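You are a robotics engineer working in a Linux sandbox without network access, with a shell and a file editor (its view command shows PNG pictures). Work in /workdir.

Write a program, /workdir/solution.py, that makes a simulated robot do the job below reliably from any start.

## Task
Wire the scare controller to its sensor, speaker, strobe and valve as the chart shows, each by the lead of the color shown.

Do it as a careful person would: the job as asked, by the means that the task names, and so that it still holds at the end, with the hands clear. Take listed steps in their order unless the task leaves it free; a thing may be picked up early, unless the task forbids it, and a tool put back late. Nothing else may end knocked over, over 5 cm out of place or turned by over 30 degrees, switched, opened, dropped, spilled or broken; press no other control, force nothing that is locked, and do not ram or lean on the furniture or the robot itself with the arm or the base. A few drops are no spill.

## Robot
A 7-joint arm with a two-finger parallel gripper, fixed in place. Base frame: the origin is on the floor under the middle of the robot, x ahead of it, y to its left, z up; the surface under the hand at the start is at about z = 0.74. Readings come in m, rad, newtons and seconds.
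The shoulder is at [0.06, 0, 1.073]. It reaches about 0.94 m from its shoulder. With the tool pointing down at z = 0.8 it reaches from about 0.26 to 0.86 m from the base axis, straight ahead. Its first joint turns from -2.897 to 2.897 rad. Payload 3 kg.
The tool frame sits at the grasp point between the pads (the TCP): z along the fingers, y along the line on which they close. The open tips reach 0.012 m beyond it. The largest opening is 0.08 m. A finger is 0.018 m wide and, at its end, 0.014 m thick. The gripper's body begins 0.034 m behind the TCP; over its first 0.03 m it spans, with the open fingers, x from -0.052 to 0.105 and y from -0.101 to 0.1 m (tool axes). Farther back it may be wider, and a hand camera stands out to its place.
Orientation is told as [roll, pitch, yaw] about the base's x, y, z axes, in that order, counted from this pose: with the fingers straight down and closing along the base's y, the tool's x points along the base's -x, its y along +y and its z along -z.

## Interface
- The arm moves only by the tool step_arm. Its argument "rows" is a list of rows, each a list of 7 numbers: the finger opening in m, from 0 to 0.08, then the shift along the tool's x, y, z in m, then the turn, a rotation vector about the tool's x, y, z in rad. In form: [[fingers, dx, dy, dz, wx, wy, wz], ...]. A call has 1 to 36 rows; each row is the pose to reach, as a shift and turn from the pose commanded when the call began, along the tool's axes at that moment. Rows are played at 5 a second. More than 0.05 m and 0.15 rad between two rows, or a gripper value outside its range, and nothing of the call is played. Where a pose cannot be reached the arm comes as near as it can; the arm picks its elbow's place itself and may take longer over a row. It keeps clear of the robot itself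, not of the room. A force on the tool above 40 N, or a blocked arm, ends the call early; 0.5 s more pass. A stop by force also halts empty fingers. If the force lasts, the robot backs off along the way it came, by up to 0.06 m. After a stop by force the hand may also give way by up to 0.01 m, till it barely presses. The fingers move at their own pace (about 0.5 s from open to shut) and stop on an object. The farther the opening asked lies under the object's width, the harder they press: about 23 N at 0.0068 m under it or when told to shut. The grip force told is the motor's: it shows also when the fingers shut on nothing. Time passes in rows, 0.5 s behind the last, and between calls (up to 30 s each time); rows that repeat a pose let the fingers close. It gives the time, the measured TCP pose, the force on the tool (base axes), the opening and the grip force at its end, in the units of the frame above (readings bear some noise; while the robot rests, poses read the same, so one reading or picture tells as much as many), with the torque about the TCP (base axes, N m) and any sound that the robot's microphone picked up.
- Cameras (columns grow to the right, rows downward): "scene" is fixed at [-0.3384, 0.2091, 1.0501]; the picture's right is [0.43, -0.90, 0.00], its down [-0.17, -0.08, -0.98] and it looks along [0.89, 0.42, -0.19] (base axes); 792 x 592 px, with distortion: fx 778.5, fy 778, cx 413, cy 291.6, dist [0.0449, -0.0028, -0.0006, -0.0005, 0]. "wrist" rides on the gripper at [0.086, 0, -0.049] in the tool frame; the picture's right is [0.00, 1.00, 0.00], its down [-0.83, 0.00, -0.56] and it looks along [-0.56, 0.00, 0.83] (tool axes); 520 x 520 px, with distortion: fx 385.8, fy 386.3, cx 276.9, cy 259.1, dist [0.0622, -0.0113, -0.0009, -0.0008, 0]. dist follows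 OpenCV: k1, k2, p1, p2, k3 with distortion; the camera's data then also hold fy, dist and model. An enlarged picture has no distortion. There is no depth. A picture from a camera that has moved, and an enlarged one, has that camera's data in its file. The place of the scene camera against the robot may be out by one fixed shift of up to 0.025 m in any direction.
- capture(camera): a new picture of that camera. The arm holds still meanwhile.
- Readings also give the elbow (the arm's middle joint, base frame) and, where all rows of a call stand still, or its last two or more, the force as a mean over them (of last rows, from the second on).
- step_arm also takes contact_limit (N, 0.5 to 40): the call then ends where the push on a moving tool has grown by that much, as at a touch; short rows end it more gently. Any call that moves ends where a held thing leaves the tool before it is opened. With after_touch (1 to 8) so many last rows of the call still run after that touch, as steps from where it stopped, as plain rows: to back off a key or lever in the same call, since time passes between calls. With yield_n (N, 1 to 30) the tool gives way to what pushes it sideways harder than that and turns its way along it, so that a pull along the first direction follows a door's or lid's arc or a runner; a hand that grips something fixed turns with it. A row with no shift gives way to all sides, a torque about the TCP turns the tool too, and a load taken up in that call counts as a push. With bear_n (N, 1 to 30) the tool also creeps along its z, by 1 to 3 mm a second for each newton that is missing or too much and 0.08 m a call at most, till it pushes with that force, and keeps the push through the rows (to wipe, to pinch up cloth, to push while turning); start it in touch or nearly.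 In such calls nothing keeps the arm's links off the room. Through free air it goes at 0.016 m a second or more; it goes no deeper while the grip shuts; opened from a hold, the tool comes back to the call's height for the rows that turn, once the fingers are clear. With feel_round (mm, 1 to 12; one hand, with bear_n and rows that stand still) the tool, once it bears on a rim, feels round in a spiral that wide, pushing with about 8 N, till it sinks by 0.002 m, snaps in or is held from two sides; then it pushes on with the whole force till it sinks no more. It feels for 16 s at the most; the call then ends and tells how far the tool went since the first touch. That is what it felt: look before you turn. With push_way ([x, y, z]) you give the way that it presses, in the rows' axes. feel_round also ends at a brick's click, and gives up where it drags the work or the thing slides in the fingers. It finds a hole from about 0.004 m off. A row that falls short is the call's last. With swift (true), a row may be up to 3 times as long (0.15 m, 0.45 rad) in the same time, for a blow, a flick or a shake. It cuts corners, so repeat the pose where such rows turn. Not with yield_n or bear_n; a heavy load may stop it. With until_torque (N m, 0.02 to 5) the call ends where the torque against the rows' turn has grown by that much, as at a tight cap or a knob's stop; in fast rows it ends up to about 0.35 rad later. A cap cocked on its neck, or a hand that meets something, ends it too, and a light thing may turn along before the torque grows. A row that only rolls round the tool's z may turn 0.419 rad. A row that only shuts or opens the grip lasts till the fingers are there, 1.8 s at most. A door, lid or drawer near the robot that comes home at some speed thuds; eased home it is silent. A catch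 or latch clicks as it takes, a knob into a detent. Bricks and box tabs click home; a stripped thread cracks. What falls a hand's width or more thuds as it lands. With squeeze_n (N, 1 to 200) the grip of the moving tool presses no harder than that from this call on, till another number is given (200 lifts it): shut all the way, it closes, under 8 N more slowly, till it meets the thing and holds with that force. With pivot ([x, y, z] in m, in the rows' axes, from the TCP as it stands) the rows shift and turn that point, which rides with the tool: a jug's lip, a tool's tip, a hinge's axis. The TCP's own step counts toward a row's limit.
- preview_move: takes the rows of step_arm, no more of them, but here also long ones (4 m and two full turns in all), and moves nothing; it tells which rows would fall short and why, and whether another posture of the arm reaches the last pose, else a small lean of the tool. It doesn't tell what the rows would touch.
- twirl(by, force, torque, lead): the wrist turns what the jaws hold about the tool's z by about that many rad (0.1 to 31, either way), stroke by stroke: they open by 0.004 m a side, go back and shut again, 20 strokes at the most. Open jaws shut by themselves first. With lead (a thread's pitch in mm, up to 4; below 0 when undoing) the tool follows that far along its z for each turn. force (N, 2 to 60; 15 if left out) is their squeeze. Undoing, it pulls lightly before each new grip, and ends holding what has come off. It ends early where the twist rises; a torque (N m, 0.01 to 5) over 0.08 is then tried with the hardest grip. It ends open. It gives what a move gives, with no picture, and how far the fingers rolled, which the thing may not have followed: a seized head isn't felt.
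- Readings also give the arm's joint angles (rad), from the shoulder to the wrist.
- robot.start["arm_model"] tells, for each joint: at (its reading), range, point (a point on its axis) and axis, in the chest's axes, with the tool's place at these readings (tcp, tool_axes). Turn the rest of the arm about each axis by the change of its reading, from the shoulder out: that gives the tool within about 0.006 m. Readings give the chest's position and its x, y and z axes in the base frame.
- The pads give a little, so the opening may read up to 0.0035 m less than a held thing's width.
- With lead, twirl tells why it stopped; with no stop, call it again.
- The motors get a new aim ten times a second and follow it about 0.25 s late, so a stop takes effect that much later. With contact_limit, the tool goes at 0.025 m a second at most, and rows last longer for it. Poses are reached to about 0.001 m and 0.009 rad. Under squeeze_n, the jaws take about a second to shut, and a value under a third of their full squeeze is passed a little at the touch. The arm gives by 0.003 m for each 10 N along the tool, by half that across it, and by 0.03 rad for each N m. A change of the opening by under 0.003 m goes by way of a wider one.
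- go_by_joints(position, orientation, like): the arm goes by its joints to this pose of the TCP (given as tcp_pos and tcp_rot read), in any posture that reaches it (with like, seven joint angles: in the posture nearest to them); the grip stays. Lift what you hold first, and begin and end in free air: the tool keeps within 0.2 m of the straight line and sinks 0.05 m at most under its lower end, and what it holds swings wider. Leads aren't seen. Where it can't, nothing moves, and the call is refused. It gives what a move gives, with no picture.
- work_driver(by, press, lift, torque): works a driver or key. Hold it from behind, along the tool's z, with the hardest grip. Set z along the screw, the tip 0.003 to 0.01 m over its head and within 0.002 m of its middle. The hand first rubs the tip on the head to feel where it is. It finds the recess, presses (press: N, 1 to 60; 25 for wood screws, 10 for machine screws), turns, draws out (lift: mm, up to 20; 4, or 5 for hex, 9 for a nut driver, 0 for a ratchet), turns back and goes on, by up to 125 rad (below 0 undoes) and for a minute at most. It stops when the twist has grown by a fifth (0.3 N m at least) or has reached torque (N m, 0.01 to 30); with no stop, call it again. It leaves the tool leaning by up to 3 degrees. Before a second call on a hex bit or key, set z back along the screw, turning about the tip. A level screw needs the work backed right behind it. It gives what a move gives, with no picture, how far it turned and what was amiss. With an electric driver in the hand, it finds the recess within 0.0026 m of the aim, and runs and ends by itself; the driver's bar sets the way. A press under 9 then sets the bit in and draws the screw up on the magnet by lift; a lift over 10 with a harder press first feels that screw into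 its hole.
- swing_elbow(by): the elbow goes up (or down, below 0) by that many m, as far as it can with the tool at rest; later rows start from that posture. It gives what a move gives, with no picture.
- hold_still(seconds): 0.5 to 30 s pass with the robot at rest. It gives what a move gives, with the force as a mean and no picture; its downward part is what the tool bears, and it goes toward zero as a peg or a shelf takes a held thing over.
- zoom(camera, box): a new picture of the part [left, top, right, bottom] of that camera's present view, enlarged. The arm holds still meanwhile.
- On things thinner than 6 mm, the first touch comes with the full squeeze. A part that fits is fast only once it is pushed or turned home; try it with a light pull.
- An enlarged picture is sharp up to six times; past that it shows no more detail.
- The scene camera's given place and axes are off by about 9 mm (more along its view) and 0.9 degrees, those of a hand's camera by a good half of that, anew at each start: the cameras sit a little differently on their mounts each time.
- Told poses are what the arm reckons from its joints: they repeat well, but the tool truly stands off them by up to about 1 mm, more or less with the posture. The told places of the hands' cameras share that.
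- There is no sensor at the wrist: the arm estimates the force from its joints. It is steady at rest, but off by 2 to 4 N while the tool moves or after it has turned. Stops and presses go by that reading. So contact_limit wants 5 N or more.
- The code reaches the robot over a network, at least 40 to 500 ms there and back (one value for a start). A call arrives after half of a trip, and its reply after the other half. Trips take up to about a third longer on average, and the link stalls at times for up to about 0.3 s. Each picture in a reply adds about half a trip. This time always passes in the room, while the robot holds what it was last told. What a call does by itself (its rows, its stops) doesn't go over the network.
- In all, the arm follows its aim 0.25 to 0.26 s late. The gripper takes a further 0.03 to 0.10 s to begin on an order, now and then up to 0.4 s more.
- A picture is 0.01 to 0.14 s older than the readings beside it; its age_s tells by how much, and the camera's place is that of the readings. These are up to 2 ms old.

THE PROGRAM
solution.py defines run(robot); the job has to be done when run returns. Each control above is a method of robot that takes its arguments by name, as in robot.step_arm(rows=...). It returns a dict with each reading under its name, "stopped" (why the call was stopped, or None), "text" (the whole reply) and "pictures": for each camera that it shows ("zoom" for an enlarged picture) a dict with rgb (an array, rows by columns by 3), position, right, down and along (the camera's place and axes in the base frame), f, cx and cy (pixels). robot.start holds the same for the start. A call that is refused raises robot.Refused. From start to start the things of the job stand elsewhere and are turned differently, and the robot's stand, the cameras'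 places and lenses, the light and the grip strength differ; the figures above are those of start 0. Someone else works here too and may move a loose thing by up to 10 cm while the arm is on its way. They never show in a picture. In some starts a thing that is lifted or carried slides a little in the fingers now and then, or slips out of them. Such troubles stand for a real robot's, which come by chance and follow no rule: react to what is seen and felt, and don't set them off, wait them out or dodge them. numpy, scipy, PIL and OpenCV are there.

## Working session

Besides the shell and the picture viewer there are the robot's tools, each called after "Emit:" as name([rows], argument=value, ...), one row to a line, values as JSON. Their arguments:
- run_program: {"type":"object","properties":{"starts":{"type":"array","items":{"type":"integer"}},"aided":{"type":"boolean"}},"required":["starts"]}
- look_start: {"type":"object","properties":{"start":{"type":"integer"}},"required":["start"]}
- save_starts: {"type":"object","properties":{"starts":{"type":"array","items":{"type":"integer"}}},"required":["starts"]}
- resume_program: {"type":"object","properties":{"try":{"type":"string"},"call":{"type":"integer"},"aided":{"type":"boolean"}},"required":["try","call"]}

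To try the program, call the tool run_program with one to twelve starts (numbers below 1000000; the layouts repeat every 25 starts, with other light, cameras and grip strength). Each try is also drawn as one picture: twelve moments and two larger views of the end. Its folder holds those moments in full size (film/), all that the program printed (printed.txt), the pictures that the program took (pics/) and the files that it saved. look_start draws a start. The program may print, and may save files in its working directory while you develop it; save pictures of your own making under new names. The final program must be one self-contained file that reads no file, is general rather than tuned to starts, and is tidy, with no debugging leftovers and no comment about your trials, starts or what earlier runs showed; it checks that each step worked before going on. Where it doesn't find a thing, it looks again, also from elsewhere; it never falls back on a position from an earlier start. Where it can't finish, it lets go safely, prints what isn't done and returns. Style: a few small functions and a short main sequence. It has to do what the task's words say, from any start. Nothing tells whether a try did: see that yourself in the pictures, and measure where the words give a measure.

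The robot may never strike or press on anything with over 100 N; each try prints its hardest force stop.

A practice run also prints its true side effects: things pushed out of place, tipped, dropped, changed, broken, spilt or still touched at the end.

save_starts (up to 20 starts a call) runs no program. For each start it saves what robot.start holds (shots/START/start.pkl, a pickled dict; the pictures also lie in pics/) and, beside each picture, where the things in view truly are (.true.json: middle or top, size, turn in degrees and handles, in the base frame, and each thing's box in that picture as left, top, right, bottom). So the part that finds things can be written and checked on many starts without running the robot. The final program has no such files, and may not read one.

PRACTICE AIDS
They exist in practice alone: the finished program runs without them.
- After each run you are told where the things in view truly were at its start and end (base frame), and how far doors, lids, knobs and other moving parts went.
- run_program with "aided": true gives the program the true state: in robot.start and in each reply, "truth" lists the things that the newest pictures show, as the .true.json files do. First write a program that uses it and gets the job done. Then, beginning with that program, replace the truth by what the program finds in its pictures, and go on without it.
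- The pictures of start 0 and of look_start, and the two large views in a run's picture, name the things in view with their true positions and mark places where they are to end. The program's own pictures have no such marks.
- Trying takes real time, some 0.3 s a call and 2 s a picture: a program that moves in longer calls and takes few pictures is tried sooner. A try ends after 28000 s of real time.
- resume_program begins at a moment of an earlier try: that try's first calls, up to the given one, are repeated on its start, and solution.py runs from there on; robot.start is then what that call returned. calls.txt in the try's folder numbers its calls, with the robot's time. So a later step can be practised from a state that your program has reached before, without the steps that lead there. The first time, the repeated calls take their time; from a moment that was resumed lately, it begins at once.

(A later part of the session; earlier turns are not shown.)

```bash
cd /workdir && sed -n 420,996p solution.py
```

```text
        view = hand.look()
        pads = [(view, *mark) for mark in find_pads(hand, view)]
        if len(pads) == 2 and np.median(abs(adjust(hand, rings, pads))) < 1:
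            return
    raise Setback("the hand camera can't be calibrated")


def read_chart(hand):
    """The leads, by the order of the colored bars on the chart behind the boxes."""
    hand.opening = 0.08
    for x, distance in ((0, 0.55), (0.08, 0.48), (-0.08, 0.48)):
        hand.aim((x, 0.22, 0.13), distance, lean=25)
        view, bars = hand.look(), []
        for color, tint in LEAD_TINTS.items():
            mask = cv2.morphologyEx(view.mask(tint, 1.4), cv2.MORPH_CLOSE, np.ones((1, 25)))
            for outline in cv2.findContours(mask, cv2.RETR_EXTERNAL, cv2.CHAIN_APPROX_NONE)[0]:
                points = view.on_plane(outline, 1, 0.22)
                length, _, height = np.ptp(points, axis=0)
                if length > max(0.11, 1.8 * height) and points[:, 2].min() > -0.15:
                    bars.append((points[:, 2].mean(), color))
        colors = [color for _, color in sorted(bars, reverse=True)]
        if sorted(colors) == sorted(LEAD_TINTS):
            return [Lead(color, *row) for color, row in zip(colors, CHART_ROWS)]
    raise Setback("the chart can't be read")


# ---------------------------------------------------------------- plugs in pictures

def plug_distance(points):
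    """The signed distance of points from a plug's rounded body, its boot and its cord."""
    beyond = abs(points) - BODY + 0.0022
    body = np.linalg.norm(np.maximum(beyond, 0), axis=-1) + np.minimum(beyond.max(-1), 0) - 0.0022
    along = points[..., 0]
    radius = np.interp(along, (BOOT_END - 0.001, BOOT_END, -BODY[0]), (0.002, 0.0028, 0.004))
    tail = np.maximum(np.linalg.norm(points[..., 1:], axis=-1) - radius, along)
    return np.minimum(body, tail)


def held_mask(view, plug):
    """The color of a plug in the fingers, with its pale top and without its dark reflections."""
    near_half = np.arange(len(view.rgb))[:, None] < len(view.rgb) * 0.49
    value = view.hsv[..., 2]
    bright = value > 0.28 * np.median(view.sample(value, apply(plug.pose, PLUG_CORE)))
    paleness = np.where(near_half, *SHEENS[plug.lead.color])
    return bright & view.mask(LEAD_TINTS[plug.lead.color], paleness)


def outline_rays(view, plug, mask):
    """Rays along the outline of the mask near the plug, except where another lead hides it."""
    pieces = cv2.connectedComponents(cv2.morphologyEx(mask, cv2.MORPH_OPEN, disk(5)))[1]
    middle = view.pixels(apply(plug.pose, PLUG_CORE)).astype(int).clip(0, len(mask) - 1)
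    mask = (np.isin(pieces, pieces[middle[..., 1], middle[..., 0]]) & (pieces > 0)).astype(np.uint8)
    others = sum(view.mask(tint) for color, tint in LEAD_TINTS.items() if color != plug.lead.color)
    others = cv2.dilate(cv2.morphologyEx(others, cv2.MORPH_OPEN, disk(5)), disk(11))
    rows, columns = np.nonzero(cv2.morphologyEx(mask, cv2.MORPH_GRADIENT, disk(3)) > others)
    if len(rows) < 50:
        raise Setback(f"the {plug.lead.color} plug isn't in sight")
    return view.rays(np.c_[columns, rows][::7])


def fit_plug(view, plug, mask, leeway):
    """The pose near the plug's at which its shape meets its outline in the picture."""
    rays, eye = outline_rays(view, plug, mask), view.pose[:3, 3]
    depths = np.linalg.norm(plug.pose[:3, 3] - eye) + np.linspace(-0.035, 0.025, 61)
    lines = eye + rays[:, None] * depths[:, None]

    def pose_of(x):
        return plug.pose @ make_pose(*(x * leeway).reshape(2, 3))

    def misses(x, lines, scale):
        gaps = plug_distance(apply(inverse(pose_of(x)), lines)).min(1) / scale
        return np.r_[gaps / np.hypot(1, gaps), x]

    x = np.zeros(6)
    for scale in (0.003, 0.001, 0.0004):
        local = apply(inverse(pose_of(x)), lines)
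        gaps = plug_distance(local)
        along = local[np.arange(len(local)), gaps.argmin(1), 0]
        near = lines[(abs(gaps.min(1)) < 0.002 + 2 * scale) & (along > BOOT_END)]
        fit = least_squares(misses, x, args=(near, scale), max_nfev=15)
        x = fit.x
    met = (abs(fit.fun[:-6]) < 0.7).sum()
    filled = view.sample(mask, apply(pose_of(x), PLUG_CORE)).mean()
    if met < max(40, 0.45 * len(near)) or filled < 0.5:
        raise Setback(f"the {plug.lead.color} plug isn't where it was expected")
    return Plug(plug.lead, pose_of(x))


def plug_template(yaw):
    """Weights on the map that favor a plug's shape and an empty rim around it."""
    span = np.arange(-30, 31) * 0.001
    local = apply(flat_pose((0, 0, 0), -yaw), lattice(span, span, 0))
    gap = np.where(local[..., 0] > -0.03, plug_distance(local), 1)
    inside, rim = gap < 0, (gap > 0.001) & (gap < 0.006)
    return inside / inside.sum() - rim / rim.sum()


def find_plugs(lead, masks):
    """The lead's plugs on the map; where another lead lies, a plug may be hidden."""
    picture = 0.6 * masks[lead.color] + 0.4 * np.minimum(sum(masks.values()), 1)
    yaws = range(0, 360, 10)
    scores = np.array([cv2.filter2D(picture, -1, plug_template(yaw)) for yaw in yaws])
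    for _ in range(2):
        turn, x, y = np.unravel_index(scores.argmax(), scores.shape)
        if scores[turn, x, y] > 0.55:
            yield Plug(lead, flat_pose((MAP_X[x], MAP_Y[y], BODY[2]), yaws[turn]))
        scores[:, max(x - 30, 0):x + 31, max(y - 30, 0):y + 31] = 0


def read_scene(views, leads):
    """The loose plugs, the jacks that hold their plug, and maps of the leads."""
    table = lattice(MAP_X, MAP_Y, BODY[2])
    off_tray = (table[..., 0] > TRAY[2] + 0.004) | (table[..., 1] < TRAY[1])
    masks = {color: off_tray * np.max([view.sample(view.mask(tint), table) for view in views], 0)
             for color, tint in LEAD_TINTS.items()}
    bulk = {color: mask + 2 * cv2.morphologyEx(mask, cv2.MORPH_OPEN, disk(9))
            for color, mask in masks.items()}
    scene = Scene([], set(), masks, {color: sum(bulk.values()) - bulk[color] for color in bulk})
    eye = views[0].pose[:3, 3]
    for plug in (plug for lead in leads for plug in find_plugs(lead, masks)):
        x, y, _ = eye + (plug.pose[:3, 3] - eye) * (eye[2] - JACK_Z) / (eye[2] - BODY[2])
        jack = min(plug.lead.jacks, key=lambda jack: abs(JACK_X[jack] - x))
        if abs(JACK_X[jack] - x) < 0.008 and y > -0.028 and plug.pose[1, 0] > 0.8:
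            scene.plugged.add(jack)
        elif plug.pose[1, 3] > HANGING_Y:
            scene.loose.append(plug)
    return scene


def ends_of(scene, lead):
    """The places of the lead's ends that are in sight."""
    return ([plug.pose[:3, 3] for plug in scene.loose if plug.lead == lead]
            + [jack_place(jack) for jack in lead.jacks if jack in scene.plugged])


def survey(hand, leads):
    """Look over the table, from other places too while a plug is missing."""
    hand.opening, scenes = 0.08, {}
    for x, lean in ((-0.01, -15), (-0.08, -8), (0.06, 0)):
        hand.aim((x, -0.13, 0), 0.58, lean=lean)
        scene = read_scene([hand.look((side, -0.13, 0), 0.42) for side in (-0.18, 0.18)], leads)
        scenes.setdefault(len(scene.loose) + len(scene.plugged), scene)
        if len(JACK_X) in scenes:
            break
    return scenes[max(scenes)]


def measure_gaps(hand, leads):
    """Look closely at each plug in its jack; give how far each stands out."""
    colors, gaps = {jack: lead.color for lead in leads for jack in lead.jacks}, {}
    ys = np.arange(-0.02, 0.006, 0.0001)
    for jack, x in JACK_X.items():
        hand.aim((0.7 * x, 0, JACK_Z), 0.28, lean=3)
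        view = hand.look(jack_place(jack), 0.06)
        top = jack_place(jack) + lattice(np.linspace(-0.003, 0.003, 7), ys, 0.0048)
        colored = view.sample(view.mask(LEAD_TINTS[colors[jack]]), top).mean(0) > 0.5
        gaps[jack] = -ys[np.argmin(colored)]
    return gaps


# ---------------------------------------------------------------- planning

def hand_points(opening):
    """Points on the fingers, the gripper's body, the camera and the wrist, in the tool's frame."""
    sides = np.array([-1, 1])
    parts = (lattice((-0.009, 0.009), np.linspace(-1, 1, 7) * (opening / 2 + 0.014), (0.012, 0)),
             lattice((-0.009, 0.009), sides * (opening / 2 + 0.024), -0.022),
             lattice((-0.02, 0, 0.02), np.linspace(-0.101, 0.101, 17), -0.034),
             lattice((-0.032, 0.032), np.linspace(-0.101, 0.101, 17), -0.05),
             lattice((-0.052, 0.07, 0.105), np.linspace(-0.021, 0.021, 4), -0.038),
             lattice(sides * 0.06, sides * 0.06, -0.2))
    return np.concatenate([part.reshape(-1, 3) for part in parts])


def has_room(hand, scene, pose, opening, margin):
    """Whether the arm reaches the pose with the hand clear of all solids and plugged-in plugs."""
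    blocks = np.array([*SOLIDS, *((JACK_X[jack] - 0.007, -0.04, JACK_X[jack] + 0.007, 0, 0.043)
                                  for jack in scene.plugged)])
    points = apply(pose, hand_points(opening))[:, None]
    gaps = np.maximum((blocks[:, :2] - points[..., :2]).max(-1), (points - blocks[:, 2:]).max(-1))
    return gaps.min() > margin and hand.reaches(pose)


def clutter(scene, lead, pose, length, width):
    """How much of the other leads lies in a rectangle around the pose; plugs count threefold."""
    points = apply(pose, UNIT_SQUARE * (length, width, 0))
    cells = ((points[..., 1::-1] - (MAP_Y[0], MAP_X[0])) * 1000).astype(np.float32)
    return cv2.remap(scene.clutter[lead.color], cells, None, cv2.INTER_LINEAR).mean()


def side_pose(pose, turn=0):
    """The tool's pose for holding the sides of a plug that lies on the table."""
    return tool_pose((*apply(pose, (-0.005, 0, 0))[:2], GRASP_Z), heading(pose[:3, 0]) + turn)


def plug_grasps(plug):
    """Ways to take a plug: by its sides, or by its ends with the fingers over pin and boot."""
    backward = plug.pose @ flat_pose((0, 0, 0), 180)
    for turn in (0, -12, 12):
        yield Grasp(abs(turn) / 40, SIDES, side_pose(plug.pose, turn), plug)
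        yield Grasp(1 + abs(turn) / 40, REVERSED, side_pose(backward, turn), plug)
    askew = {sign * turn: cost for turn, cost in ASKEW_COSTS.items() for sign in (-1, 1)}
    for side, turn, lean, back in product((-90, 90), askew, (LEAN, 25), (0.005, 0.008)):
        yaw, z = heading(plug.pose[:3, 0]) + side + turn, OVER_PIN_Z if abs(turn) < 40 else GRASP_Z
        place = apply(flat_pose((*plug.pose[:2, 3], z), yaw), (-back, 0, 0))
        cost = 1.1 + askew[turn] + (lean - LEAN) / 30 + (back - 0.005) * 80
        yield Grasp(cost, ENDS, tool_pose(place, yaw, lean), plug)


def cord_points(scene, lead):
    x, y = np.nonzero((scene.masks[lead.color] > 0.5) & (MAP_Y < 0))
    return np.c_[MAP_X[x], MAP_Y[y]]


def cord_grasps(scene, plug):
    """Ways to take a straight piece of the plug's cord, to draw the plug out by it."""
    points = cord_points(scene, plug.lead)
    for point in points[::40]:
        near = points[np.linalg.norm(points - point, axis=1) < 0.014]
        _, spread, axes = np.linalg.svd(near - near.mean(0), full_matrices=False)
        distance = np.linalg.norm(point - plug.pose[:2, 3])
        straight = len(near) > 40 and spread[1] < 0.22 * spread[0]
        if straight and BRINK_Y < point[1] < -0.07 and distance < 0.24:
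            for turn in (0, 180):
                pose = tool_pose((*near.mean(0), CORD_Z), heading(axes[0]) + turn, lean=3)
                yield Grasp(2 + 4 * distance, CORD, pose, plug)


def rated(hand, scene, grasps, margin):
    """The grasps that have room; dearer where it is tight, or other leads lie in the way."""
    for grasp in grasps:
        if has_room(hand, scene, grasp.pose, grasp.hold.opening, margin):
            tight = not has_room(hand, scene, grasp.pose, grasp.hold.opening, 0.0025)
            under = clutter(scene, grasp.plug.lead, grasp.pose, 0.024, grasp.hold.opening + 0.03)
            on_plug = clutter(scene, *grasp.plug, 0.026, 0.014)
            extra = 60 * under if grasp.hold == CORD else 4 * under + 40 * max(on_plug - 0.02, 0)
            yield grasp._replace(cost=grasp.cost + extra + 0.5 * tight)


def hidden_end(scene, lead):
    """Where the second plug is likely to be: at the last that shows of the cord."""
    points = cord_points(scene, lead)
    distances = np.linalg.norm(points - ends_of(scene, lead)[0][:2], axis=1)
    return np.append(points[np.argmax(distances * (distances < 0.38))], 0)


def other_end(scene, plug):
    ends = ends_of(scene, plug.lead)
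    if len(ends) == 1:
        ends.append(hidden_end(scene, plug.lead))
    return max(ends, key=lambda end: np.linalg.norm(end - plug.pose[:3, 3]))


def jack_for(scene, plug):
    """The left end of a lead goes to its left jack."""
    free = sorted((jack for jack in plug.lead.jacks if jack not in scene.plugged), key=JACK_X.get)
    return free[0 if plug.pose[0, 3] < other_end(scene, plug)[0] else -1]


def home_pose(hand, jack, held=None):
    """The tool's pose with the held plug home, rolled about the pin as far as the arm needs."""
    if held is None:
        held = inverse(side_pose(np.eye(4))) @ make_pose((0, 0, BODY[2]))
    for roll in np.radians(range(0, 31, 3)):
        seated = flat_pose(jack_place(jack), 90) @ make_pose((-BODY[0], 0, 0), (-roll, 0, 0))
        pose = seated @ inverse(held)
        if hand.reaches(pose):
            break
    return pose


def pieces(scene, lead):
    """Into how many pieces the leads that lie on top of this one cut it on the map."""
    stats = cv2.connectedComponentsWithStats((scene.masks[lead.color] > 0.5).astype(np.uint8))[2]
    return (stats[1:, cv2.CC_STAT_AREA] > 50).sum()


def agenda(scene, leads, history):
    """Pairs of a lead and whether to lay it aside, the most pressing first.

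    A lead that got under a plugged-in one would pull that out again. So all leads but one are
    first laid aside, beyond the loops that are to come, and the topmost is always taken next.
    """
    count = {lead: len(scene.plugged.intersection(lead.jacks)) for lead in leads}
    ys = {lead: cord_points(scene, lead)[:, 1]
          for lead in leads if not count[lead] and ends_of(scene, lead)}
    near = sorted((lead for lead in ys if (ys[lead] > LOOP_Y).sum() > 100),
                  key=lambda lead: (pieces(scene, lead), ys[lead].mean()))
    far = sorted(ys.keys() - near, key=lambda lead: (pieces(scene, lead), -ys[lead].mean()))
    at_brink = [plug.lead for plug in scene.loose if plug.pose[1, 3] < BRINK_Y and len(ys) > 1]
    pairs = ([(lead, False) for lead in leads if count[lead] == 1]
             + [(lead, True) for lead in at_brink + near[:-1] if history[lead, "aside"] < 4]
             + [(lead, False) for lead in near + far])
    return sorted(pairs, key=lambda pair: sum(history[pair[0], hold] for hold in HOLDS) // 4)


def steps_for(hand, scene, lead, aside):
    """The possible next steps with a lead: to lay an end aside, make room for it or plug it in."""
    for plug in (plug for plug in scene.loose if plug.lead == lead):
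        x, y, _ = plug.pose[:3, 3]
        grasps = list(rated(hand, scene, [*plug_grasps(plug), *cord_grasps(scene, plug)], 0.002))
        cramped = all(grasp.hold != SIDES for grasp in grasps)
        if aside or cramped:
            bonus = 4 * (cramped or y > LOOP_Y - 0.01) - 3 * abs(x)
        else:
            bonus = 3 * np.linalg.norm(jack_place(jack_for(scene, plug)) - other_end(scene, plug))
        bonus += 5 * (y < BRINK_Y)
        for grasp in grasps:
            aim = "aside" if aside else "in" if grasp.hold == SIDES else "room"
            yield Step(aim, grasp._replace(cost=grasp.cost - bonus))
    if len(ends_of(scene, lead)) == 1:
        hidden = Plug(lead, make_pose(hidden_end(scene, lead)))
        for grasp in rated(hand, scene, cord_grasps(scene, hidden), 0.002):
            yield Step("room", grasp._replace(cost=grasp.cost - 4))


def choose_step(hand, scene, leads, history):
    """The cheapest step with the most pressing lead; holds that have failed count as dearer."""
    for lead, aside in agenda(scene, leads, history):
        steps = list(steps_for(hand, scene, lead, aside))
        if steps:
            return min(steps, key=lambda s: s.grasp.cost + history[lead, s.grasp.hold] ** 2 / 2)
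    raise Setback("no loose plug can be taken")


def spot_cost(scene, plug, spot, aside):
    """How bad a place is for a plug: crowded, far off, with its cord bent or across other leads."""
    place, anchor = spot[:3, 3], other_end(scene, plug)
    side, length = np.sign(plug.pose[0, 3] - anchor[0]), np.linalg.norm(place - anchor)
    cost = (10 * clutter(scene, plug.lead, spot, 0.06, 0.06)
            + 3 * clutter(scene, plug.lead, spot, 0.04, 0.016)
            + 2 * np.linalg.norm(place - plug.pose[:3, 3])
            - 2 * spot[:3, 0] @ (place - anchor) / length)
    if anchor[2] == JACK_Z:
        return cost + 10 * abs(length - min(np.linalg.norm(plug.pose[:3, 3] - anchor), 0.27))
    cost += 10 * (max(0.375 - length, 0) + max(0.14 - side * place[0], 0))
    if anchor[1] < LOOP_Y:  # dragged along, the other plug would push the leads beside it
        cost += 12 * max(length - 0.375, 0)
    else:
        anchor = place - (side * 0.36, 0, 0)
    lane = flat_pose((place + anchor) / 2, heading(place - anchor))
    return cost + 10 * clutter(scene, plug.lead, lane, length, 0.02) + 15 * aside * place[1]


def free_spot(hand, scene, grasp, aside):
    """The tool's pose for laying a held plug in the best place where its sides can be taken."""
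    plug = grasp.plug
    lying = flat_pose(plug.pose[:3, 3], heading(plug.pose[:3, 0]))
    spots = [flat_pose((x, y, lying[2, 3]), yaw) for x, y, yaw in product(
        np.arange(-0.27, 0.28, 0.02), np.arange(-0.215, LOOP_Y - 0.015 if aside else -0.12, 0.01),
        range(0, 181, 20))]
    for spot in sorted(spots, key=lambda spot: spot_cost(scene, plug, spot, aside)):
        pose = spot @ inverse(lying) @ grasp.pose
        if has_room(hand, scene, pose, grasp.hold.opening, 0.008) and all(
                has_room(hand, scene, side_pose(spot, turn), SIDES.opening, 0.015)
                for turn in (-15, 15)):
            return pose
    raise Setback(f"there is no free spot for the {plug.lead.color} plug")


def drawn_spot(hand, scene, grasp):
    """The tool's pose for laying a held cord so that its plug is drawn toward the open table."""
    start, plug, anchor = grasp.pose[:3, 3], grasp.plug.pose[:3, 3], other_end(scene, grasp.plug)
    tether = max(np.linalg.norm(start - anchor), 0.12) if anchor[2] == JACK_Z else 1
    length, goal = 0.14 if plug[1] < BRINK_Y else 0.07, (0, -0.1 if plug[1] < LOOP_Y else -0.17)

    def cost(pose):
        drawn = np.linalg.norm(pose[:3, 3] - plug) - np.linalg.norm(start - plug)
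        return (3 * abs(drawn - length) + np.linalg.norm((pose[:2, 3] - goal) * (0.3, 2))
                + 0.3 * clutter(scene, grasp.plug.lead, pose, 0.03, 0.05))

    spots = [moved(grasp.pose, (x, y - start[1], 0)) for x, y in product(
        np.arange(-0.14, 0.15, 0.02), np.arange(-0.21, -0.08, 0.02))]
    for pose in sorted(spots, key=cost):
        slack = np.linalg.norm(pose[:3, 3] - anchor) < tether
        if slack and has_room(hand, scene, pose, CORD.opening, 0.008):
            return pose
    raise Setback(f"the {grasp.plug.lead.color} cord can't be drawn anywhere")


# ---------------------------------------------------------------- handling

def lower(hand, pose):
    """Go down on the pose, and ease off where the fingers or their load touch something."""
    hand.go(moved(pose, (0, -0.004, 0.026)), 0.02)
    hand.settle(moved(pose, (0, 0, 0.016)), 0.0012)
    if not hand.shift((pose - hand.pose)[:3, 3], contact_limit=6):
        hand.shift((0, 0, 0.001))
    elif (hand.pose - pose)[2, 3] > 0.001:
        hand.shift((0, 0, (hand.pose - pose)[2, 3] + 0.0005))


def release(hand):
    """Open the fingers a little and lift them clear."""
    hand.grip(min(max(hand.opening, hand.reading["grip_width"] + 0.01), 0.08))
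    hand.shift((0, 0, 0.012))
    hand.play(hand.path(at_height(hand.pose, max(hand.pose[2, 3], HOVER_Z)), 0.02))


def measure_lying(hand, plug):
    """See how the plug lies, bridging glints; in a glare, a paler color has to do."""
    view = hand.look(plug.pose[:3, 3], 0.07)
    for paleness in (1, 1.3, 1.8):
        mask = view.mask(LEAD_TINTS[plug.lead.color], paleness)
        with suppress(Setback):
            return fit_plug(view, plug, cv2.morphologyEx(mask, cv2.MORPH_CLOSE, disk(15)), ON_TABLE)
    raise Setback(f"the {plug.lead.color} plug doesn't lie where it was seen")


def corrected(hand, scene, grasp):
    """The best grasp of the same kind, after a close look at the plug."""
    plug = measure_lying(hand, grasp.plug)
    alike = [other for other in plug_grasps(plug)
             if other.hold == grasp.hold and other.pose[:3, 1] @ grasp.pose[:3, 1] > 0]
    grasp = min(rated(hand, scene, alike, 0), key=lambda other: other.cost, default=None)
    if grasp is None:
        raise Setback(f"the hand has no room at the {plug.lead.color} plug")
    return grasp


def pick(hand, scene, grasp):
    """Take hold, gently where another lead could be flicked away; give the grasp as it was made."""
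    hand.opening = grasp.hold.opening
    hand.go(at_height(grasp.pose, HOVER_Z))
    if grasp.hold != CORD:
        grasp = corrected(hand, scene, grasp)
    crowded = clutter(scene, grasp.plug.lead, grasp.pose, 0.03, grasp.hold.opening + 0.008) > 0.005
    lower(hand, grasp.pose)
    if hand.grip(0, GENTLE if crowded else FIRM) > grasp.hold.most:
        hand.grip(grasp.hold.opening)  # another cord is caught: shut again above it
        hand.shift((0, 0, 0.0035))
        hand.grip(0, GENTLE)
    check_hold(hand, grasp)
    hand.grip(0)
    check_hold(hand, grasp)
    return grasp._replace(pose=hand.pose)


def check_hold(hand, grasp):
    if not grasp.hold.least < hand.reading["grip_width"] < grasp.hold.most:
        raise Setback(f"the {grasp.plug.lead.color} plug isn't held by its {grasp.hold.name}")


def lay_down(hand, scene, grasp, aside):
    """Bring the held end of a lead to a better place on the table."""
    if grasp.hold == CORD:
        spot = drawn_spot(hand, scene, grasp)
    else:
        spot = free_spot(hand, scene, grasp, aside)
    hand.go(at_height(hand.pose, DRAG_Z), 0.012)
    hand.go(at_height(spot, DRAG_Z), 0.015)
    check_hold(hand, grasp)
    lower(hand, spot)
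    release(hand)


def push_home(hand, home):
    """Push till the jack resists, and harder if the pin is in; tell whether the plug snapped in."""
    for force in (15, 24):
        hand.shift((0, 0.035, 0), contact_limit=force)
        if "snap" in hand.reading.get("heard", ""):
            return True
        if (home - hand.pose)[1, 3] > 0.006:
            break
    return False


def carry_to(hand, jack, plug):
    """Bring the plug just taken before the jack; give its likely pose in the tool's frame."""
    x, y, z = plug.pose[:3, 3]
    held = inverse(hand.pose) @ flat_pose((x, y, max(z, BODY[2])), heading(-hand.pose[:3, 0]))
    held[1, 3] = 0
    before = moved(home_pose(hand, jack, held), (0, -plug.lead.pin - 0.018, 0))
    hand.go(at_height(moved(hand.pose, -0.015 * plug.pose[:3, 0]), CARRY_Z), 0.015)
    hand.go(at_height(moved(before, (0, -0.03, 0)), CARRY_Z), 0.02)
    hand.go(before, 0.01)
    return held


def measure_held(hand, lead, held):
    """See how the plug sits in the fingers; give its pose in the tool's frame."""
    plug = Plug(lead, hand.pose @ held)
    view = hand.look(plug.pose[:3, 3], 0.045)
    return inverse(hand.pose) @ fit_plug(view, plug, held_mask(view, plug), IN_FINGERS).pose


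def plug_in(hand, scene, grasp):
    """Push the held plug home in its jack; where the pin misses the hole, try close by."""
    lead, jack = grasp.plug.lead, jack_for(scene, grasp.plug)
    held = carry_to(hand, jack, grasp.plug)
    for x, z in ((0, 0), (0, 2), (0, -2), (2, 0), (-2, 0), (0, 4), (0, -4)):
        check_hold(hand, grasp)
        held = measure_held(hand, lead, held)
        home = moved(home_pose(hand, jack, held), (x / 1000, 0, z / 1000))
        if not has_room(hand, scene, home, 2 * BODY[1], -0.001):
            raise Setback(f"the {lead.color} plug has slid too far in the fingers")
        hand.settle(moved(home, (0, -lead.pin - 0.006, 0)), 0.0007)
        if push_home(hand, home):
            release(hand)
            return
        short = (home - hand.pose)[1, 3]
        hand.shift((0, short - lead.pin - 0.008, 0))
        if short < 0.005:  # the pin was in the hole, so it is the hold that is amiss
            break
    raise Setback(f"the {lead.color} plug doesn't go into {jack}")


def press_again(hand, jack, gap):
    """Take a plug that stands in its jack and push it home."""
    pose = moved(home_pose(hand, jack), (0, -gap, 0))
    hand.opening = 0.022
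    hand.go(at_height(pose, HOVER_Z))
    hand.settle(pose, 0.001)
    hand.grip(0)
    push_home(hand, pose)
    release(hand)


def let_go(hand):
    """After a setback: lay down what is held, away from the boxes, and lift the hand."""
    if hand.opening == 0 and hand.reading["grip_width"] > CORD.least and hand.pose[2, 3] > 0.035:
        hand.shift((0, min(-0.14 - hand.pose[1, 3], 0), 0), contact_limit=20)
        hand.shift((0, 0, 0.01 - hand.pose[2, 3]), contact_limit=7)
        hand.shift((0, 0, 0.001))
    release(hand)


# ---------------------------------------------------------------- the job

def take_step(hand, scene, step, history):
    """Do the step; the history counts each lead's steps and the holds that have failed on it."""
    aim, (_, hold, _, (lead, _)) = step
    history[lead, aim] += 1
    history[lead, hold] += 1  # counts as failed till it is done
    grasp = pick(hand, scene, step.grasp)
    if aim == "in":
        plug_in(hand, scene, grasp)
    else:
        lay_down(hand, scene, grasp, aim == "aside")
    history[lead, hold] = history[lead, SIDES] = history["setbacks in a row"] = 0


def wire(hand, leads):
    """Look and do one step, over and over; give the jacks whose plug isn't home in the end."""
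    history = Counter()
    for _ in range(60):
        try:
            scene = survey(hand, leads)
            if scene.plugged != JACK_X.keys():
                take_step(hand, scene, choose_step(hand, scene, leads, history), history)
                continue
            gaps = {jack: gap for jack, gap in measure_gaps(hand, leads).items() if gap > HOME_GAP}
            if all(history[jack] >= 3 for jack in gaps):
                return sorted(gaps)
            for jack, gap in gaps.items():
                history[jack] += 1
                press_again(hand, jack, gap)
        except Setback as setback:
            print("Setback:", setback)
            let_go(hand)
            history["setbacks in a row"] += 1
            if history["setbacks in a row"] == 10:
                break
    return sorted(JACK_X.keys() - survey(hand, leads).plugged)


def run(robot):
    hand = Hand(robot)
    try:
        free_arm(hand)
        hand.origin = find_row(hand)
        calibrate(hand)
        missing = ", ".join(wire(hand, read_chart(hand)))
        print(f"Not plugged in: {missing}" if missing else "All four leads are plugged in.")
    except (Setback, robot.Refused) as trouble:
        let_go(hand)
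        print("The wiring isn't done:", trouble)
```

Emit:
run_program(starts=[500013,600000,600001,600002,600003,600004,600005,600006,600007,600008,600009,600010])

```text
start 500013: the program ran to its end; ended at 661 s after 302 calls; force stops 0; side effects: none; picture: runs/041_start500013/film.png
truly, at the start (base frame, m): yellow lead middle [0.236, 0.513, 0.743]; yellow plug middle [0.055, 0.486, 0.746], turned -14.0 degrees; yellow plug middle [0.417, 0.54, 0.746], turned 16.0 degrees; green lead middle [0.36, 0.628, 0.743]; green plug middle [0.177, 0.638, 0.746], turned 13.0 degrees; green plug middle [0.543, 0.623, 0.746], turned 8.0 degrees; red lead middle [0.332, 0.463, 0.743]; red plug middle [0.151, 0.461, 0.746], turned -2.0 degrees; red plug middle [0.513, 0.465, 0.746], turned -19.0 degrees; blue lead middle [0.253, 0.654, 0.743]; blue plug middle [0.072, 0.663, 0.746], turned 21.0 degrees; blue plug middle [0.432, 0.633, 0.746], turned 36.0 degrees
truly, at the end (base frame, m): yellow lead middle [0.159, 0.591, 0.758]; yellow plug middle [0.07, 0.679, 0.776], turned 105.0 degrees; yellow plug middle [0.255, 0.679, 0.776], turned -6.0 degrees; green lead middle [0.383, 0.589, 0.758]; green plug middle [0.295, 0.679, 0.776], turned 93.0 degrees; green plug middle [0.465, 0.679, 0.776], turned -67.0 degrees; red lead middle [0.246, 0.588, 0.76]; red plug middle [0.165, 0.677, 0.776], turned 112.0 degrees; red plug middle [0.335, 0.677, 0.776], turned -53.0 degrees; blue lead middle [0.47, 0.591, 0.759]; blue plug middle [0.375, 0.677, 0.776], turned 39.0 degrees; blue plug middle [0.56, 0.677, 0.776], turned 0.0 degrees; wiring chart middle [0.273, 0.927, 0.873], turned -3.0 degrees
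All four leads are plugged in.

start 600000: the program ran to its end; ended at 487 s after 280 calls; force stops 0; side effects: none; picture: runs/041_start600000/film.png
truly, at the start (base frame, m): yellow lead middle [0.399, 0.471, 0.743]; yellow plug middle [0.216, 0.473, 0.746], turned -24.0 degrees; yellow plug middle [0.582, 0.469, 0.746], turned 6.0 degrees; green lead middle [0.406, 0.6, 0.743]; green plug middle [0.225, 0.625, 0.746], turned 1.0 degrees; green plug middle [0.587, 0.575, 0.746], turned 10.0 degrees; red lead middle [0.483, 0.442, 0.743]; red plug middle [0.302, 0.448, 0.746], turned -5.0 degrees; red plug middle [0.663, 0.436, 0.746], turned -21.0 degrees; blue lead middle [0.427, 0.541, 0.743]; blue plug middle [0.246, 0.545, 0.746], turned 16.0 degrees; blue plug middle [0.607, 0.536, 0.746], turned 2.0 degrees; scrap tray middle [0.045, 0.57, 0.752], turned 0.0 degrees
truly, at the end (base frame, m): yellow lead middle [0.26, 0.541, 0.759]; yellow plug middle [0.17, 0.629, 0.776], turned 38.0 degrees; yellow plug middle [0.355, 0.629, 0.776], turned -3.0 degrees; green lead middle [0.483, 0.539, 0.757]; green plug middle [0.395, 0.629, 0.776], turned 115.0 degrees; green plug middle [0.565, 0.629, 0.776], turned -42.0 degrees; red lead middle [0.347, 0.538, 0.76]; red plug middle [0.265, 0.627, 0.776], turned 166.0 degrees; red plug middle [0.435, 0.627, 0.776], turned 14.0 degrees; blue lead middle [0.572, 0.54, 0.76]; blue plug middle [0.475, 0.627, 0.776], turned 103.0 degrees; blue plug middle [0.66, 0.627, 0.776], turned -176.0 degrees; wiring chart middle [0.369, 0.885, 0.873], turned -13.0 degrees
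All four leads are plugged in.

start 600001: the program ran to its end; ended at 698 s after 351 calls; force stops 0; side effects: none; picture: runs/041_start600001/film.png
truly, at the start (base frame, m): yellow lead middle [0.185, 0.418, 0.743]; yellow plug middle [0.002, 0.403, 0.746], turned -18.0 degrees; yellow plug middle [0.367, 0.432, 0.746], turned 12.0 degrees; green lead middle [0.447, 0.573, 0.743]; green plug middle [0.263, 0.574, 0.746], turned 8.0 degrees; green plug middle [0.629, 0.572, 0.746], turned 18.0 degrees; red lead middle [0.416, 0.42, 0.743]; red plug middle [0.239, 0.383, 0.746], turned 8.0 degrees; red plug middle [0.593, 0.455, 0.746], turned -8.0 degrees; blue lead middle [0.282, 0.497, 0.743]; blue plug middle [0.103, 0.524, 0.746], turned 8.0 degrees; blue plug middle [0.461, 0.469, 0.746], turned -5.0 degrees; scrap tray middle [-0.055, 0.52, 0.752], turned 0.0 degrees
truly, at the end (base frame, m): yellow lead middle [0.159, 0.491, 0.758]; yellow plug middle [0.07, 0.579, 0.776], turned 43.0 degrees; yellow plug middle [0.255, 0.579, 0.776], turned -96.0 degrees; green lead middle [0.382, 0.49, 0.756]; green plug middle [0.295, 0.579, 0.776], turned 134.0 degrees; green plug middle [0.465, 0.579, 0.776], turned -82.0 degrees; red lead middle [0.264, 0.494, 0.76]; red plug middle [0.165, 0.577, 0.776], turned 117.0 degrees; red plug middle [0.335, 0.577, 0.776], turned 68.0 degrees; blue lead middle [0.437, 0.51, 0.766]; blue plug middle [0.375, 0.577, 0.776], turned 113.0 degrees; blue plug middle [0.559, 0.577, 0.776], turned -69.0 degrees; wiring chart middle [0.334, 0.863, 0.873], turned -1.0 degrees
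All four leads are plugged in.

start 600002: the program ran to its end; ended at 587 s after 309 calls; force stops 0; side effects: none; picture: runs/041_start600002/film.png
truly, at the start (base frame, m): yellow lead middle [0.273, 0.468, 0.743]; yellow plug middle [0.091, 0.45, 0.746], turned -31.0 degrees; yellow plug middle [0.455, 0.463, 0.746], turned 34.0 degrees; green lead middle [0.367, 0.537, 0.744]; green plug middle [0.19, 0.577, 0.746], turned -69.0 degrees; green plug middle [0.53, 0.459, 0.747], turned -34.0 degrees; red lead middle [0.45, 0.507, 0.743]; red plug middle [0.271, 0.492, 0.746], turned 33.0 degrees; red plug middle [0.63, 0.513, 0.746], turned -1.0 degrees; blue lead middle [0.28, 0.606, 0.743]; blue plug middle [0.1, 0.586, 0.746], turned 23.0 degrees; blue plug middle [0.459, 0.626, 0.746], turned 10.0 degrees; knurled bezel middle [-0.12, 0.495, 0.753], turned 90.0 degrees; scrap tray middle [-0.005, 0.57, 0.752], turned 0.0 degrees
truly, at the end (base frame, m): yellow lead middle [0.209, 0.541, 0.758]; yellow plug middle [0.12, 0.629, 0.776], turned 123.0 degrees; yellow plug middle [0.305, 0.629, 0.776], turned -29.0 degrees; green lead middle [0.433, 0.539, 0.758]; green plug middle [0.345, 0.629, 0.776], turned 69.0 degrees; green plug middle [0.515, 0.629, 0.776], turned -109.0 degrees; red lead middle [0.296, 0.538, 0.76]; red plug middle [0.215, 0.627, 0.776], turned 106.0 degrees; red plug middle [0.385, 0.627, 0.776], turned 12.0 degrees; blue lead middle [0.52, 0.541, 0.758]; blue plug middle [0.425, 0.627, 0.776], turned 35.0 degrees; blue plug middle [0.61, 0.627, 0.776], turned -74.0 degrees; wiring chart middle [0.467, 0.909, 0.873], turned 4.0 degrees
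All four leads are plugged in.

start 600003: the program ran to its end; ended at 604 s after 323 calls; force stops 0; side effects: none; picture: runs/041_start600003/film.png
truly, at the start (base frame, m): yellow lead middle [0.414, 0.456, 0.743]; yellow plug middle [0.232, 0.432, 0.746], turned -15.0 degrees; yellow plug middle [0.595, 0.48, 0.746], turned 15.0 degrees; green lead middle [0.439, 0.568, 0.743]; green plug middle [0.257, 0.565, 0.747], turned 6.0 degrees; green plug middle [0.621, 0.565, 0.746], turned 13.0 degrees; red lead middle [0.381, 0.392, 0.743]; red plug middle [0.201, 0.374, 0.746], turned 3.0 degrees; red plug middle [0.56, 0.41, 0.746], turned -14.0 degrees; blue lead middle [0.312, 0.571, 0.744]; blue plug middle [0.132, 0.568, 0.746], turned 98.0 degrees; blue plug middle [0.492, 0.58, 0.747], turned 7.0 degrees
truly, at the end (base frame, m): yellow lead middle [0.21, 0.491, 0.759]; yellow plug middle [0.12, 0.579, 0.776], turned 119.0 degrees; yellow plug middle [0.305, 0.579, 0.776], turned 49.0 degrees; green lead middle [0.433, 0.489, 0.758]; green plug middle [0.345, 0.579, 0.776], turned 101.0 degrees; green plug middle [0.515, 0.579, 0.776], turned -84.0 degrees; red lead middle [0.297, 0.488, 0.76]; red plug middle [0.215, 0.577, 0.776], turned 150.0 degrees; red plug middle [0.385, 0.577, 0.776], turned -40.0 degrees; blue lead middle [0.521, 0.491, 0.758]; blue plug middle [0.425, 0.577, 0.776], turned 50.0 degrees; blue plug middle [0.61, 0.577, 0.776], turned -97.0 degrees; wiring chart middle [0.483, 0.877, 0.873], turned -7.0 degrees
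Setback: the blue plug isn't held by its ends
Setback: the blue plug isn't held by its sides
All four leads are plugged in.

start 600004: the program ran to its end; ended at 599 s after 347 calls; force stops 0; side effects: none; picture: runs/041_start600004/film.png
truly, at the start (base frame, m): yellow lead middle [0.286, 0.536, 0.743]; yellow plug middle [0.104, 0.543, 0.746], turned -161.0 degrees; yellow plug middle [0.469, 0.533, 0.746], turned 0.0 degrees; green lead middle [0.297, 0.665, 0.743]; green plug middle [0.115, 0.655, 0.746], turned 12.0 degrees; green plug middle [0.48, 0.676, 0.746], turned 21.0 degrees; red lead middle [0.408, 0.523, 0.744]; red plug middle [0.229, 0.549, 0.747], turned -9.0 degrees; red plug middle [0.588, 0.504, 0.746], turned -43.0 degrees; blue lead middle [0.212, 0.598, 0.743]; blue plug middle [0.032, 0.608, 0.746], turned 14.0 degrees; blue plug middle [0.393, 0.588, 0.746], turned 0.0 degrees
truly, at the end (base frame, m): yellow lead middle [0.109, 0.591, 0.758]; yellow plug middle [0.02, 0.679, 0.776], turned 79.0 degrees; yellow plug middle [0.205, 0.679, 0.776], turned -14.0 degrees; green lead middle [0.333, 0.589, 0.757]; green plug middle [0.245, 0.679, 0.776], turned 97.0 degrees; green plug middle [0.415, 0.679, 0.776], turned -81.0 degrees; red lead middle [0.196, 0.588, 0.759]; red plug middle [0.115, 0.677, 0.775], turned 110.0 degrees; red plug middle [0.285, 0.677, 0.776], turned -74.0 degrees; blue lead middle [0.42, 0.591, 0.76]; blue plug middle [0.325, 0.677, 0.776], turned 92.0 degrees; blue plug middle [0.51, 0.677, 0.776], turned -45.0 degrees; wiring chart middle [0.384, 0.932, 0.873], turned -6.0 degrees
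All four leads are plugged in.

start 600005: the program ran to its end; ended at 753 s after 341 calls; force stops 0; side effects: none; picture: runs/041_start600005/film.png
truly, at the start (base frame, m): yellow lead middle [0.264, 0.474, 0.743]; yellow plug middle [0.081, 0.48, 0.746], turned -25.0 degrees; yellow plug middle [0.447, 0.468, 0.746], turned 5.0 degrees; green lead middle [0.3, 0.623, 0.743]; green plug middle [0.117, 0.624, 0.746], turned 8.0 degrees; green plug middle [0.483, 0.622, 0.746], turned 18.0 degrees; red lead middle [0.197, 0.521, 0.743]; red plug middle [0.02, 0.56, 0.746], turned 55.0 degrees; red plug middle [0.374, 0.487, 0.746], turned -106.0 degrees; blue lead middle [0.31, 0.53, 0.743]; blue plug middle [0.13, 0.543, 0.746], turned 12.0 degrees; blue plug middle [0.49, 0.517, 0.746], turned 1.0 degrees
truly, at the end (base frame, m): yellow lead middle [0.06, 0.541, 0.758]; yellow plug middle [-0.03, 0.629, 0.776], turned 133.0 degrees; yellow plug middle [0.155, 0.629, 0.776], turned -123.0 degrees; green lead middle [0.283, 0.539, 0.757]; green plug middle [0.195, 0.629, 0.776], turned 93.0 degrees; green plug middle [0.365, 0.629, 0.776], turned -94.0 degrees; red lead middle [0.147, 0.538, 0.759]; red plug middle [0.065, 0.627, 0.776], turned 63.0 degrees; red plug middle [0.235, 0.627, 0.776], turned -77.0 degrees; blue lead middle [0.371, 0.54, 0.76]; blue plug middle [0.275, 0.627, 0.776], turned 101.0 degrees; blue plug middle [0.46, 0.627, 0.776], turned -101.0 degrees; wiring chart middle [0.297, 0.884, 0.873], turned -5.0 degrees
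All four leads are plugged in.

start 600006: the program ran to its end; ended at 628 s after 325 calls; force stops 0; side effects: none; picture: runs/041_start600006/film.png
truly, at the start (base frame, m): yellow lead middle [0.226, 0.599, 0.743]; yellow plug middle [0.043, 0.6, 0.746], turned -9.0 degrees; yellow plug middle [0.408, 0.617, 0.746], turned 40.0 degrees; green lead middle [0.409, 0.558, 0.743]; green plug middle [0.228, 0.529, 0.749], turned 97.0 degrees; green plug middle [0.591, 0.565, 0.746], turned -72.0 degrees; red lead middle [0.409, 0.438, 0.743]; red plug middle [0.23, 0.412, 0.746], turned 5.0 degrees; red plug middle [0.588, 0.463, 0.746], turned -11.0 degrees; blue lead middle [0.279, 0.529, 0.743]; blue plug middle [0.099, 0.544, 0.746], turned 13.0 degrees; blue plug middle [0.459, 0.515, 0.746], turned -8.0 degrees
truly, at the end (base frame, m): yellow lead middle [0.16, 0.541, 0.758]; yellow plug middle [0.07, 0.629, 0.776], turned 122.0 degrees; yellow plug middle [0.255, 0.629, 0.776], turned -129.0 degrees; green lead middle [0.383, 0.539, 0.758]; green plug middle [0.295, 0.629, 0.776], turned 58.0 degrees; green plug middle [0.465, 0.629, 0.776], turned -51.0 degrees; red lead middle [0.246, 0.538, 0.76]; red plug middle [0.165, 0.627, 0.776], turned 135.0 degrees; red plug middle [0.335, 0.627, 0.776], turned -70.0 degrees; blue lead middle [0.47, 0.542, 0.758]; blue plug middle [0.375, 0.627, 0.776], turned -63.0 degrees; blue plug middle [0.56, 0.627, 0.776], turned -28.0 degrees; wiring chart middle [0.371, 0.93, 0.873], turned 7.0 degrees
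All four leads are plugged in.

start 600007: the program ran to its end; ended at 630 s after 303 calls; force stops 0; side effects: none; picture: runs/041_start600007/film.png
truly, at the start (base frame, m): yellow lead middle [0.323, 0.546, 0.743]; yellow plug middle [0.14, 0.552, 0.746], turned -35.0 degrees; yellow plug middle [0.506, 0.541, 0.746], turned -15.0 degrees; green lead middle [0.316, 0.602, 0.744]; green plug middle [0.134, 0.593, 0.746], turned 7.0 degrees; green plug middle [0.494, 0.575, 0.746], turned 29.0 degrees; red lead middle [0.205, 0.489, 0.743]; red plug middle [0.025, 0.487, 0.746], turned -2.0 degrees; red plug middle [0.386, 0.492, 0.746], turned -19.0 degrees; blue lead middle [0.237, 0.607, 0.743]; blue plug middle [0.066, 0.635, 0.746], turned -21.0 degrees; blue plug middle [0.407, 0.554, 0.746], turned 37.0 degrees
truly, at the end (base frame, m): yellow lead middle [0.109, 0.591, 0.759]; yellow plug middle [0.02, 0.679, 0.776], turned 10.0 degrees; yellow plug middle [0.205, 0.679, 0.776], turned -8.0 degrees; green lead middle [0.334, 0.59, 0.756]; green plug middle [0.245, 0.679, 0.776], turned 125.0 degrees; green plug middle [0.415, 0.679, 0.776], turned -93.0 degrees; red lead middle [0.198, 0.588, 0.76]; red plug middle [0.115, 0.677, 0.776], turned 134.0 degrees; red plug middle [0.285, 0.677, 0.776], turned -85.0 degrees; blue lead middle [0.42, 0.591, 0.757]; blue plug middle [0.325, 0.677, 0.776], turned 82.0 degrees; blue plug middle [0.51, 0.677, 0.776], turned -89.0 degrees; wiring chart middle [0.36, 0.917, 0.873], turned 0.0 degrees
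All four leads are plugged in.

start 600008: the program ran to its end; ended at 570 s after 295 calls; force stops 0; side effects: none; picture: runs/041_start600008/film.png
truly, at the start (base frame, m): yellow lead middle [0.211, 0.413, 0.743]; yellow plug middle [0.029, 0.398, 0.746], turned -9.0 degrees; yellow plug middle [0.393, 0.425, 0.746], turned 6.0 degrees; green lead middle [0.282, 0.534, 0.743]; green plug middle [0.099, 0.547, 0.746], turned 5.0 degrees; green plug middle [0.464, 0.521, 0.746], turned 14.0 degrees; red lead middle [0.395, 0.388, 0.743]; red plug middle [0.215, 0.375, 0.746], turned -37.0 degrees; red plug middle [0.576, 0.38, 0.746], turned -73.0 degrees; blue lead middle [0.367, 0.455, 0.743]; blue plug middle [0.186, 0.446, 0.746], turned 20.0 degrees; blue plug middle [0.547, 0.464, 0.746], turned 6.0 degrees
truly, at the end (base frame, m): yellow lead middle [0.109, 0.491, 0.758]; yellow plug middle [0.02, 0.579, 0.776], turned 136.0 degrees; yellow plug middle [0.205, 0.579, 0.776], turned -108.0 degrees; green lead middle [0.333, 0.489, 0.757]; green plug middle [0.245, 0.579, 0.775], turned 104.0 degrees; green plug middle [0.415, 0.579, 0.776], turned -65.0 degrees; red lead middle [0.196, 0.488, 0.76]; red plug middle [0.115, 0.577, 0.776], turned 155.0 degrees; red plug middle [0.285, 0.577, 0.776], turned -62.0 degrees; blue lead middle [0.42, 0.49, 0.76]; blue plug middle [0.325, 0.577, 0.776], turned -34.0 degrees; blue plug middle [0.51, 0.577, 0.776], turned -99.0 degrees; wiring chart middle [0.233, 0.871, 0.873], turned 8.0 degrees
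Setback: the blue plug isn't held by its ends
All four leads are plugged in.

start 600009: the program ran to its end; ended at 792 s after 448 calls; force stops 0; side effects: none; picture: runs/041_start600009/film.png
truly, at the start (base frame, m): yellow lead middle [0.262, 0.535, 0.743]; yellow plug middle [0.083, 0.517, 0.746], turned 5.0 degrees; yellow plug middle [0.44, 0.554, 0.746], turned 17.0 degrees; green lead middle [0.181, 0.635, 0.743]; green plug middle [-0.002, 0.629, 0.746], turned 11.0 degrees; green plug middle [0.364, 0.641, 0.746], turned 20.0 degrees; red lead middle [0.149, 0.528, 0.744]; red plug middle [-0.031, 0.525, 0.746], turned 89.0 degrees; red plug middle [0.33, 0.533, 0.751], turned -87.0 degrees; blue lead middle [0.277, 0.553, 0.744]; blue plug middle [0.101, 0.593, 0.746], turned -113.0 degrees; blue plug middle [0.452, 0.514, 0.746], turned -13.0 degrees
truly, at the end (base frame, m): yellow lead middle [0.083, 0.601, 0.773]; yellow plug middle [-0.03, 0.679, 0.776], turned 161.0 degrees; yellow plug middle [0.155, 0.679, 0.776], turned -5.0 degrees; green lead middle [0.285, 0.59, 0.757]; green plug middle [0.195, 0.679, 0.776], turned 100.0 degrees; green plug middle [0.365, 0.679, 0.776], turned -76.0 degrees; red lead middle [0.155, 0.599, 0.768]; red plug middle [0.065, 0.677, 0.776], turned -131.0 degrees; red plug middle [0.235, 0.677, 0.776], turned -180.0 degrees; blue lead middle [0.371, 0.591, 0.758]; blue plug middle [0.275, 0.677, 0.776], turned 142.0 degrees; blue plug middle [0.46, 0.677, 0.776], turned -61.0 degrees; wiring chart middle [0.273, 0.93, 0.873], turned 1.0 degrees
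Setback: the red plug isn't held by its cord
Setback: the red plug isn't held by its cord
Setback: the red plug isn't held by its cord
Setback: the red plug isn't held by its cord
Setback: the red plug isn't held by its cord
Setback: the red plug isn't held by its sides, reversed
All four leads are plugged in.

start 600010: the program ran to its end; ended at 513 s after 287 calls; force stops 0; side effects: none; picture: runs/041_start600010/film.png
truly, at the start (base frame, m): yellow lead middle [0.144, 0.515, 0.743]; yellow plug middle [-0.039, 0.524, 0.746], turned -110.0 degrees; yellow plug middle [0.326, 0.497, 0.747], turned -7.0 degrees; green lead middle [0.261, 0.622, 0.744]; green plug middle [0.081, 0.655, 0.747], turned -18.0 degrees; green plug middle [0.443, 0.608, 0.746], turned 153.0 degrees; red lead middle [0.269, 0.506, 0.743]; red plug middle [0.089, 0.498, 0.746], turned 1.0 degrees; red plug middle [0.45, 0.514, 0.746], turned -25.0 degrees; blue lead middle [0.189, 0.64, 0.743]; blue plug middle [0.013, 0.598, 0.746], turned 174.0 degrees; blue plug middle [0.365, 0.679, 0.746], turned -136.0 degrees; scrap tray middle [-0.105, 0.62, 0.752], turned 0.0 degrees; knurled bezel middle [-0.22, 0.545, 0.753], turned 90.0 degrees
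truly, at the end (base frame, m): yellow lead middle [0.109, 0.591, 0.759]; yellow plug middle [0.02, 0.679, 0.776], turned -180.0 degrees; yellow plug middle [0.205, 0.679, 0.776], turned 22.0 degrees; green lead middle [0.333, 0.589, 0.758]; green plug middle [0.245, 0.679, 0.776], turned 99.0 degrees; green plug middle [0.415, 0.679, 0.776], turned -93.0 degrees; red lead middle [0.197, 0.588, 0.761]; red plug middle [0.115, 0.677, 0.776], turned 174.0 degrees; red plug middle [0.285, 0.677, 0.776], turned 162.0 degrees; blue lead middle [0.42, 0.591, 0.758]; blue plug middle [0.325, 0.677, 0.776], turned -136.0 degrees; blue plug middle [0.51, 0.677, 0.776], turned -119.0 degrees; wiring chart middle [0.343, 0.917, 0.873], turned 2.0 degrees
All four leads are plugged in.
```

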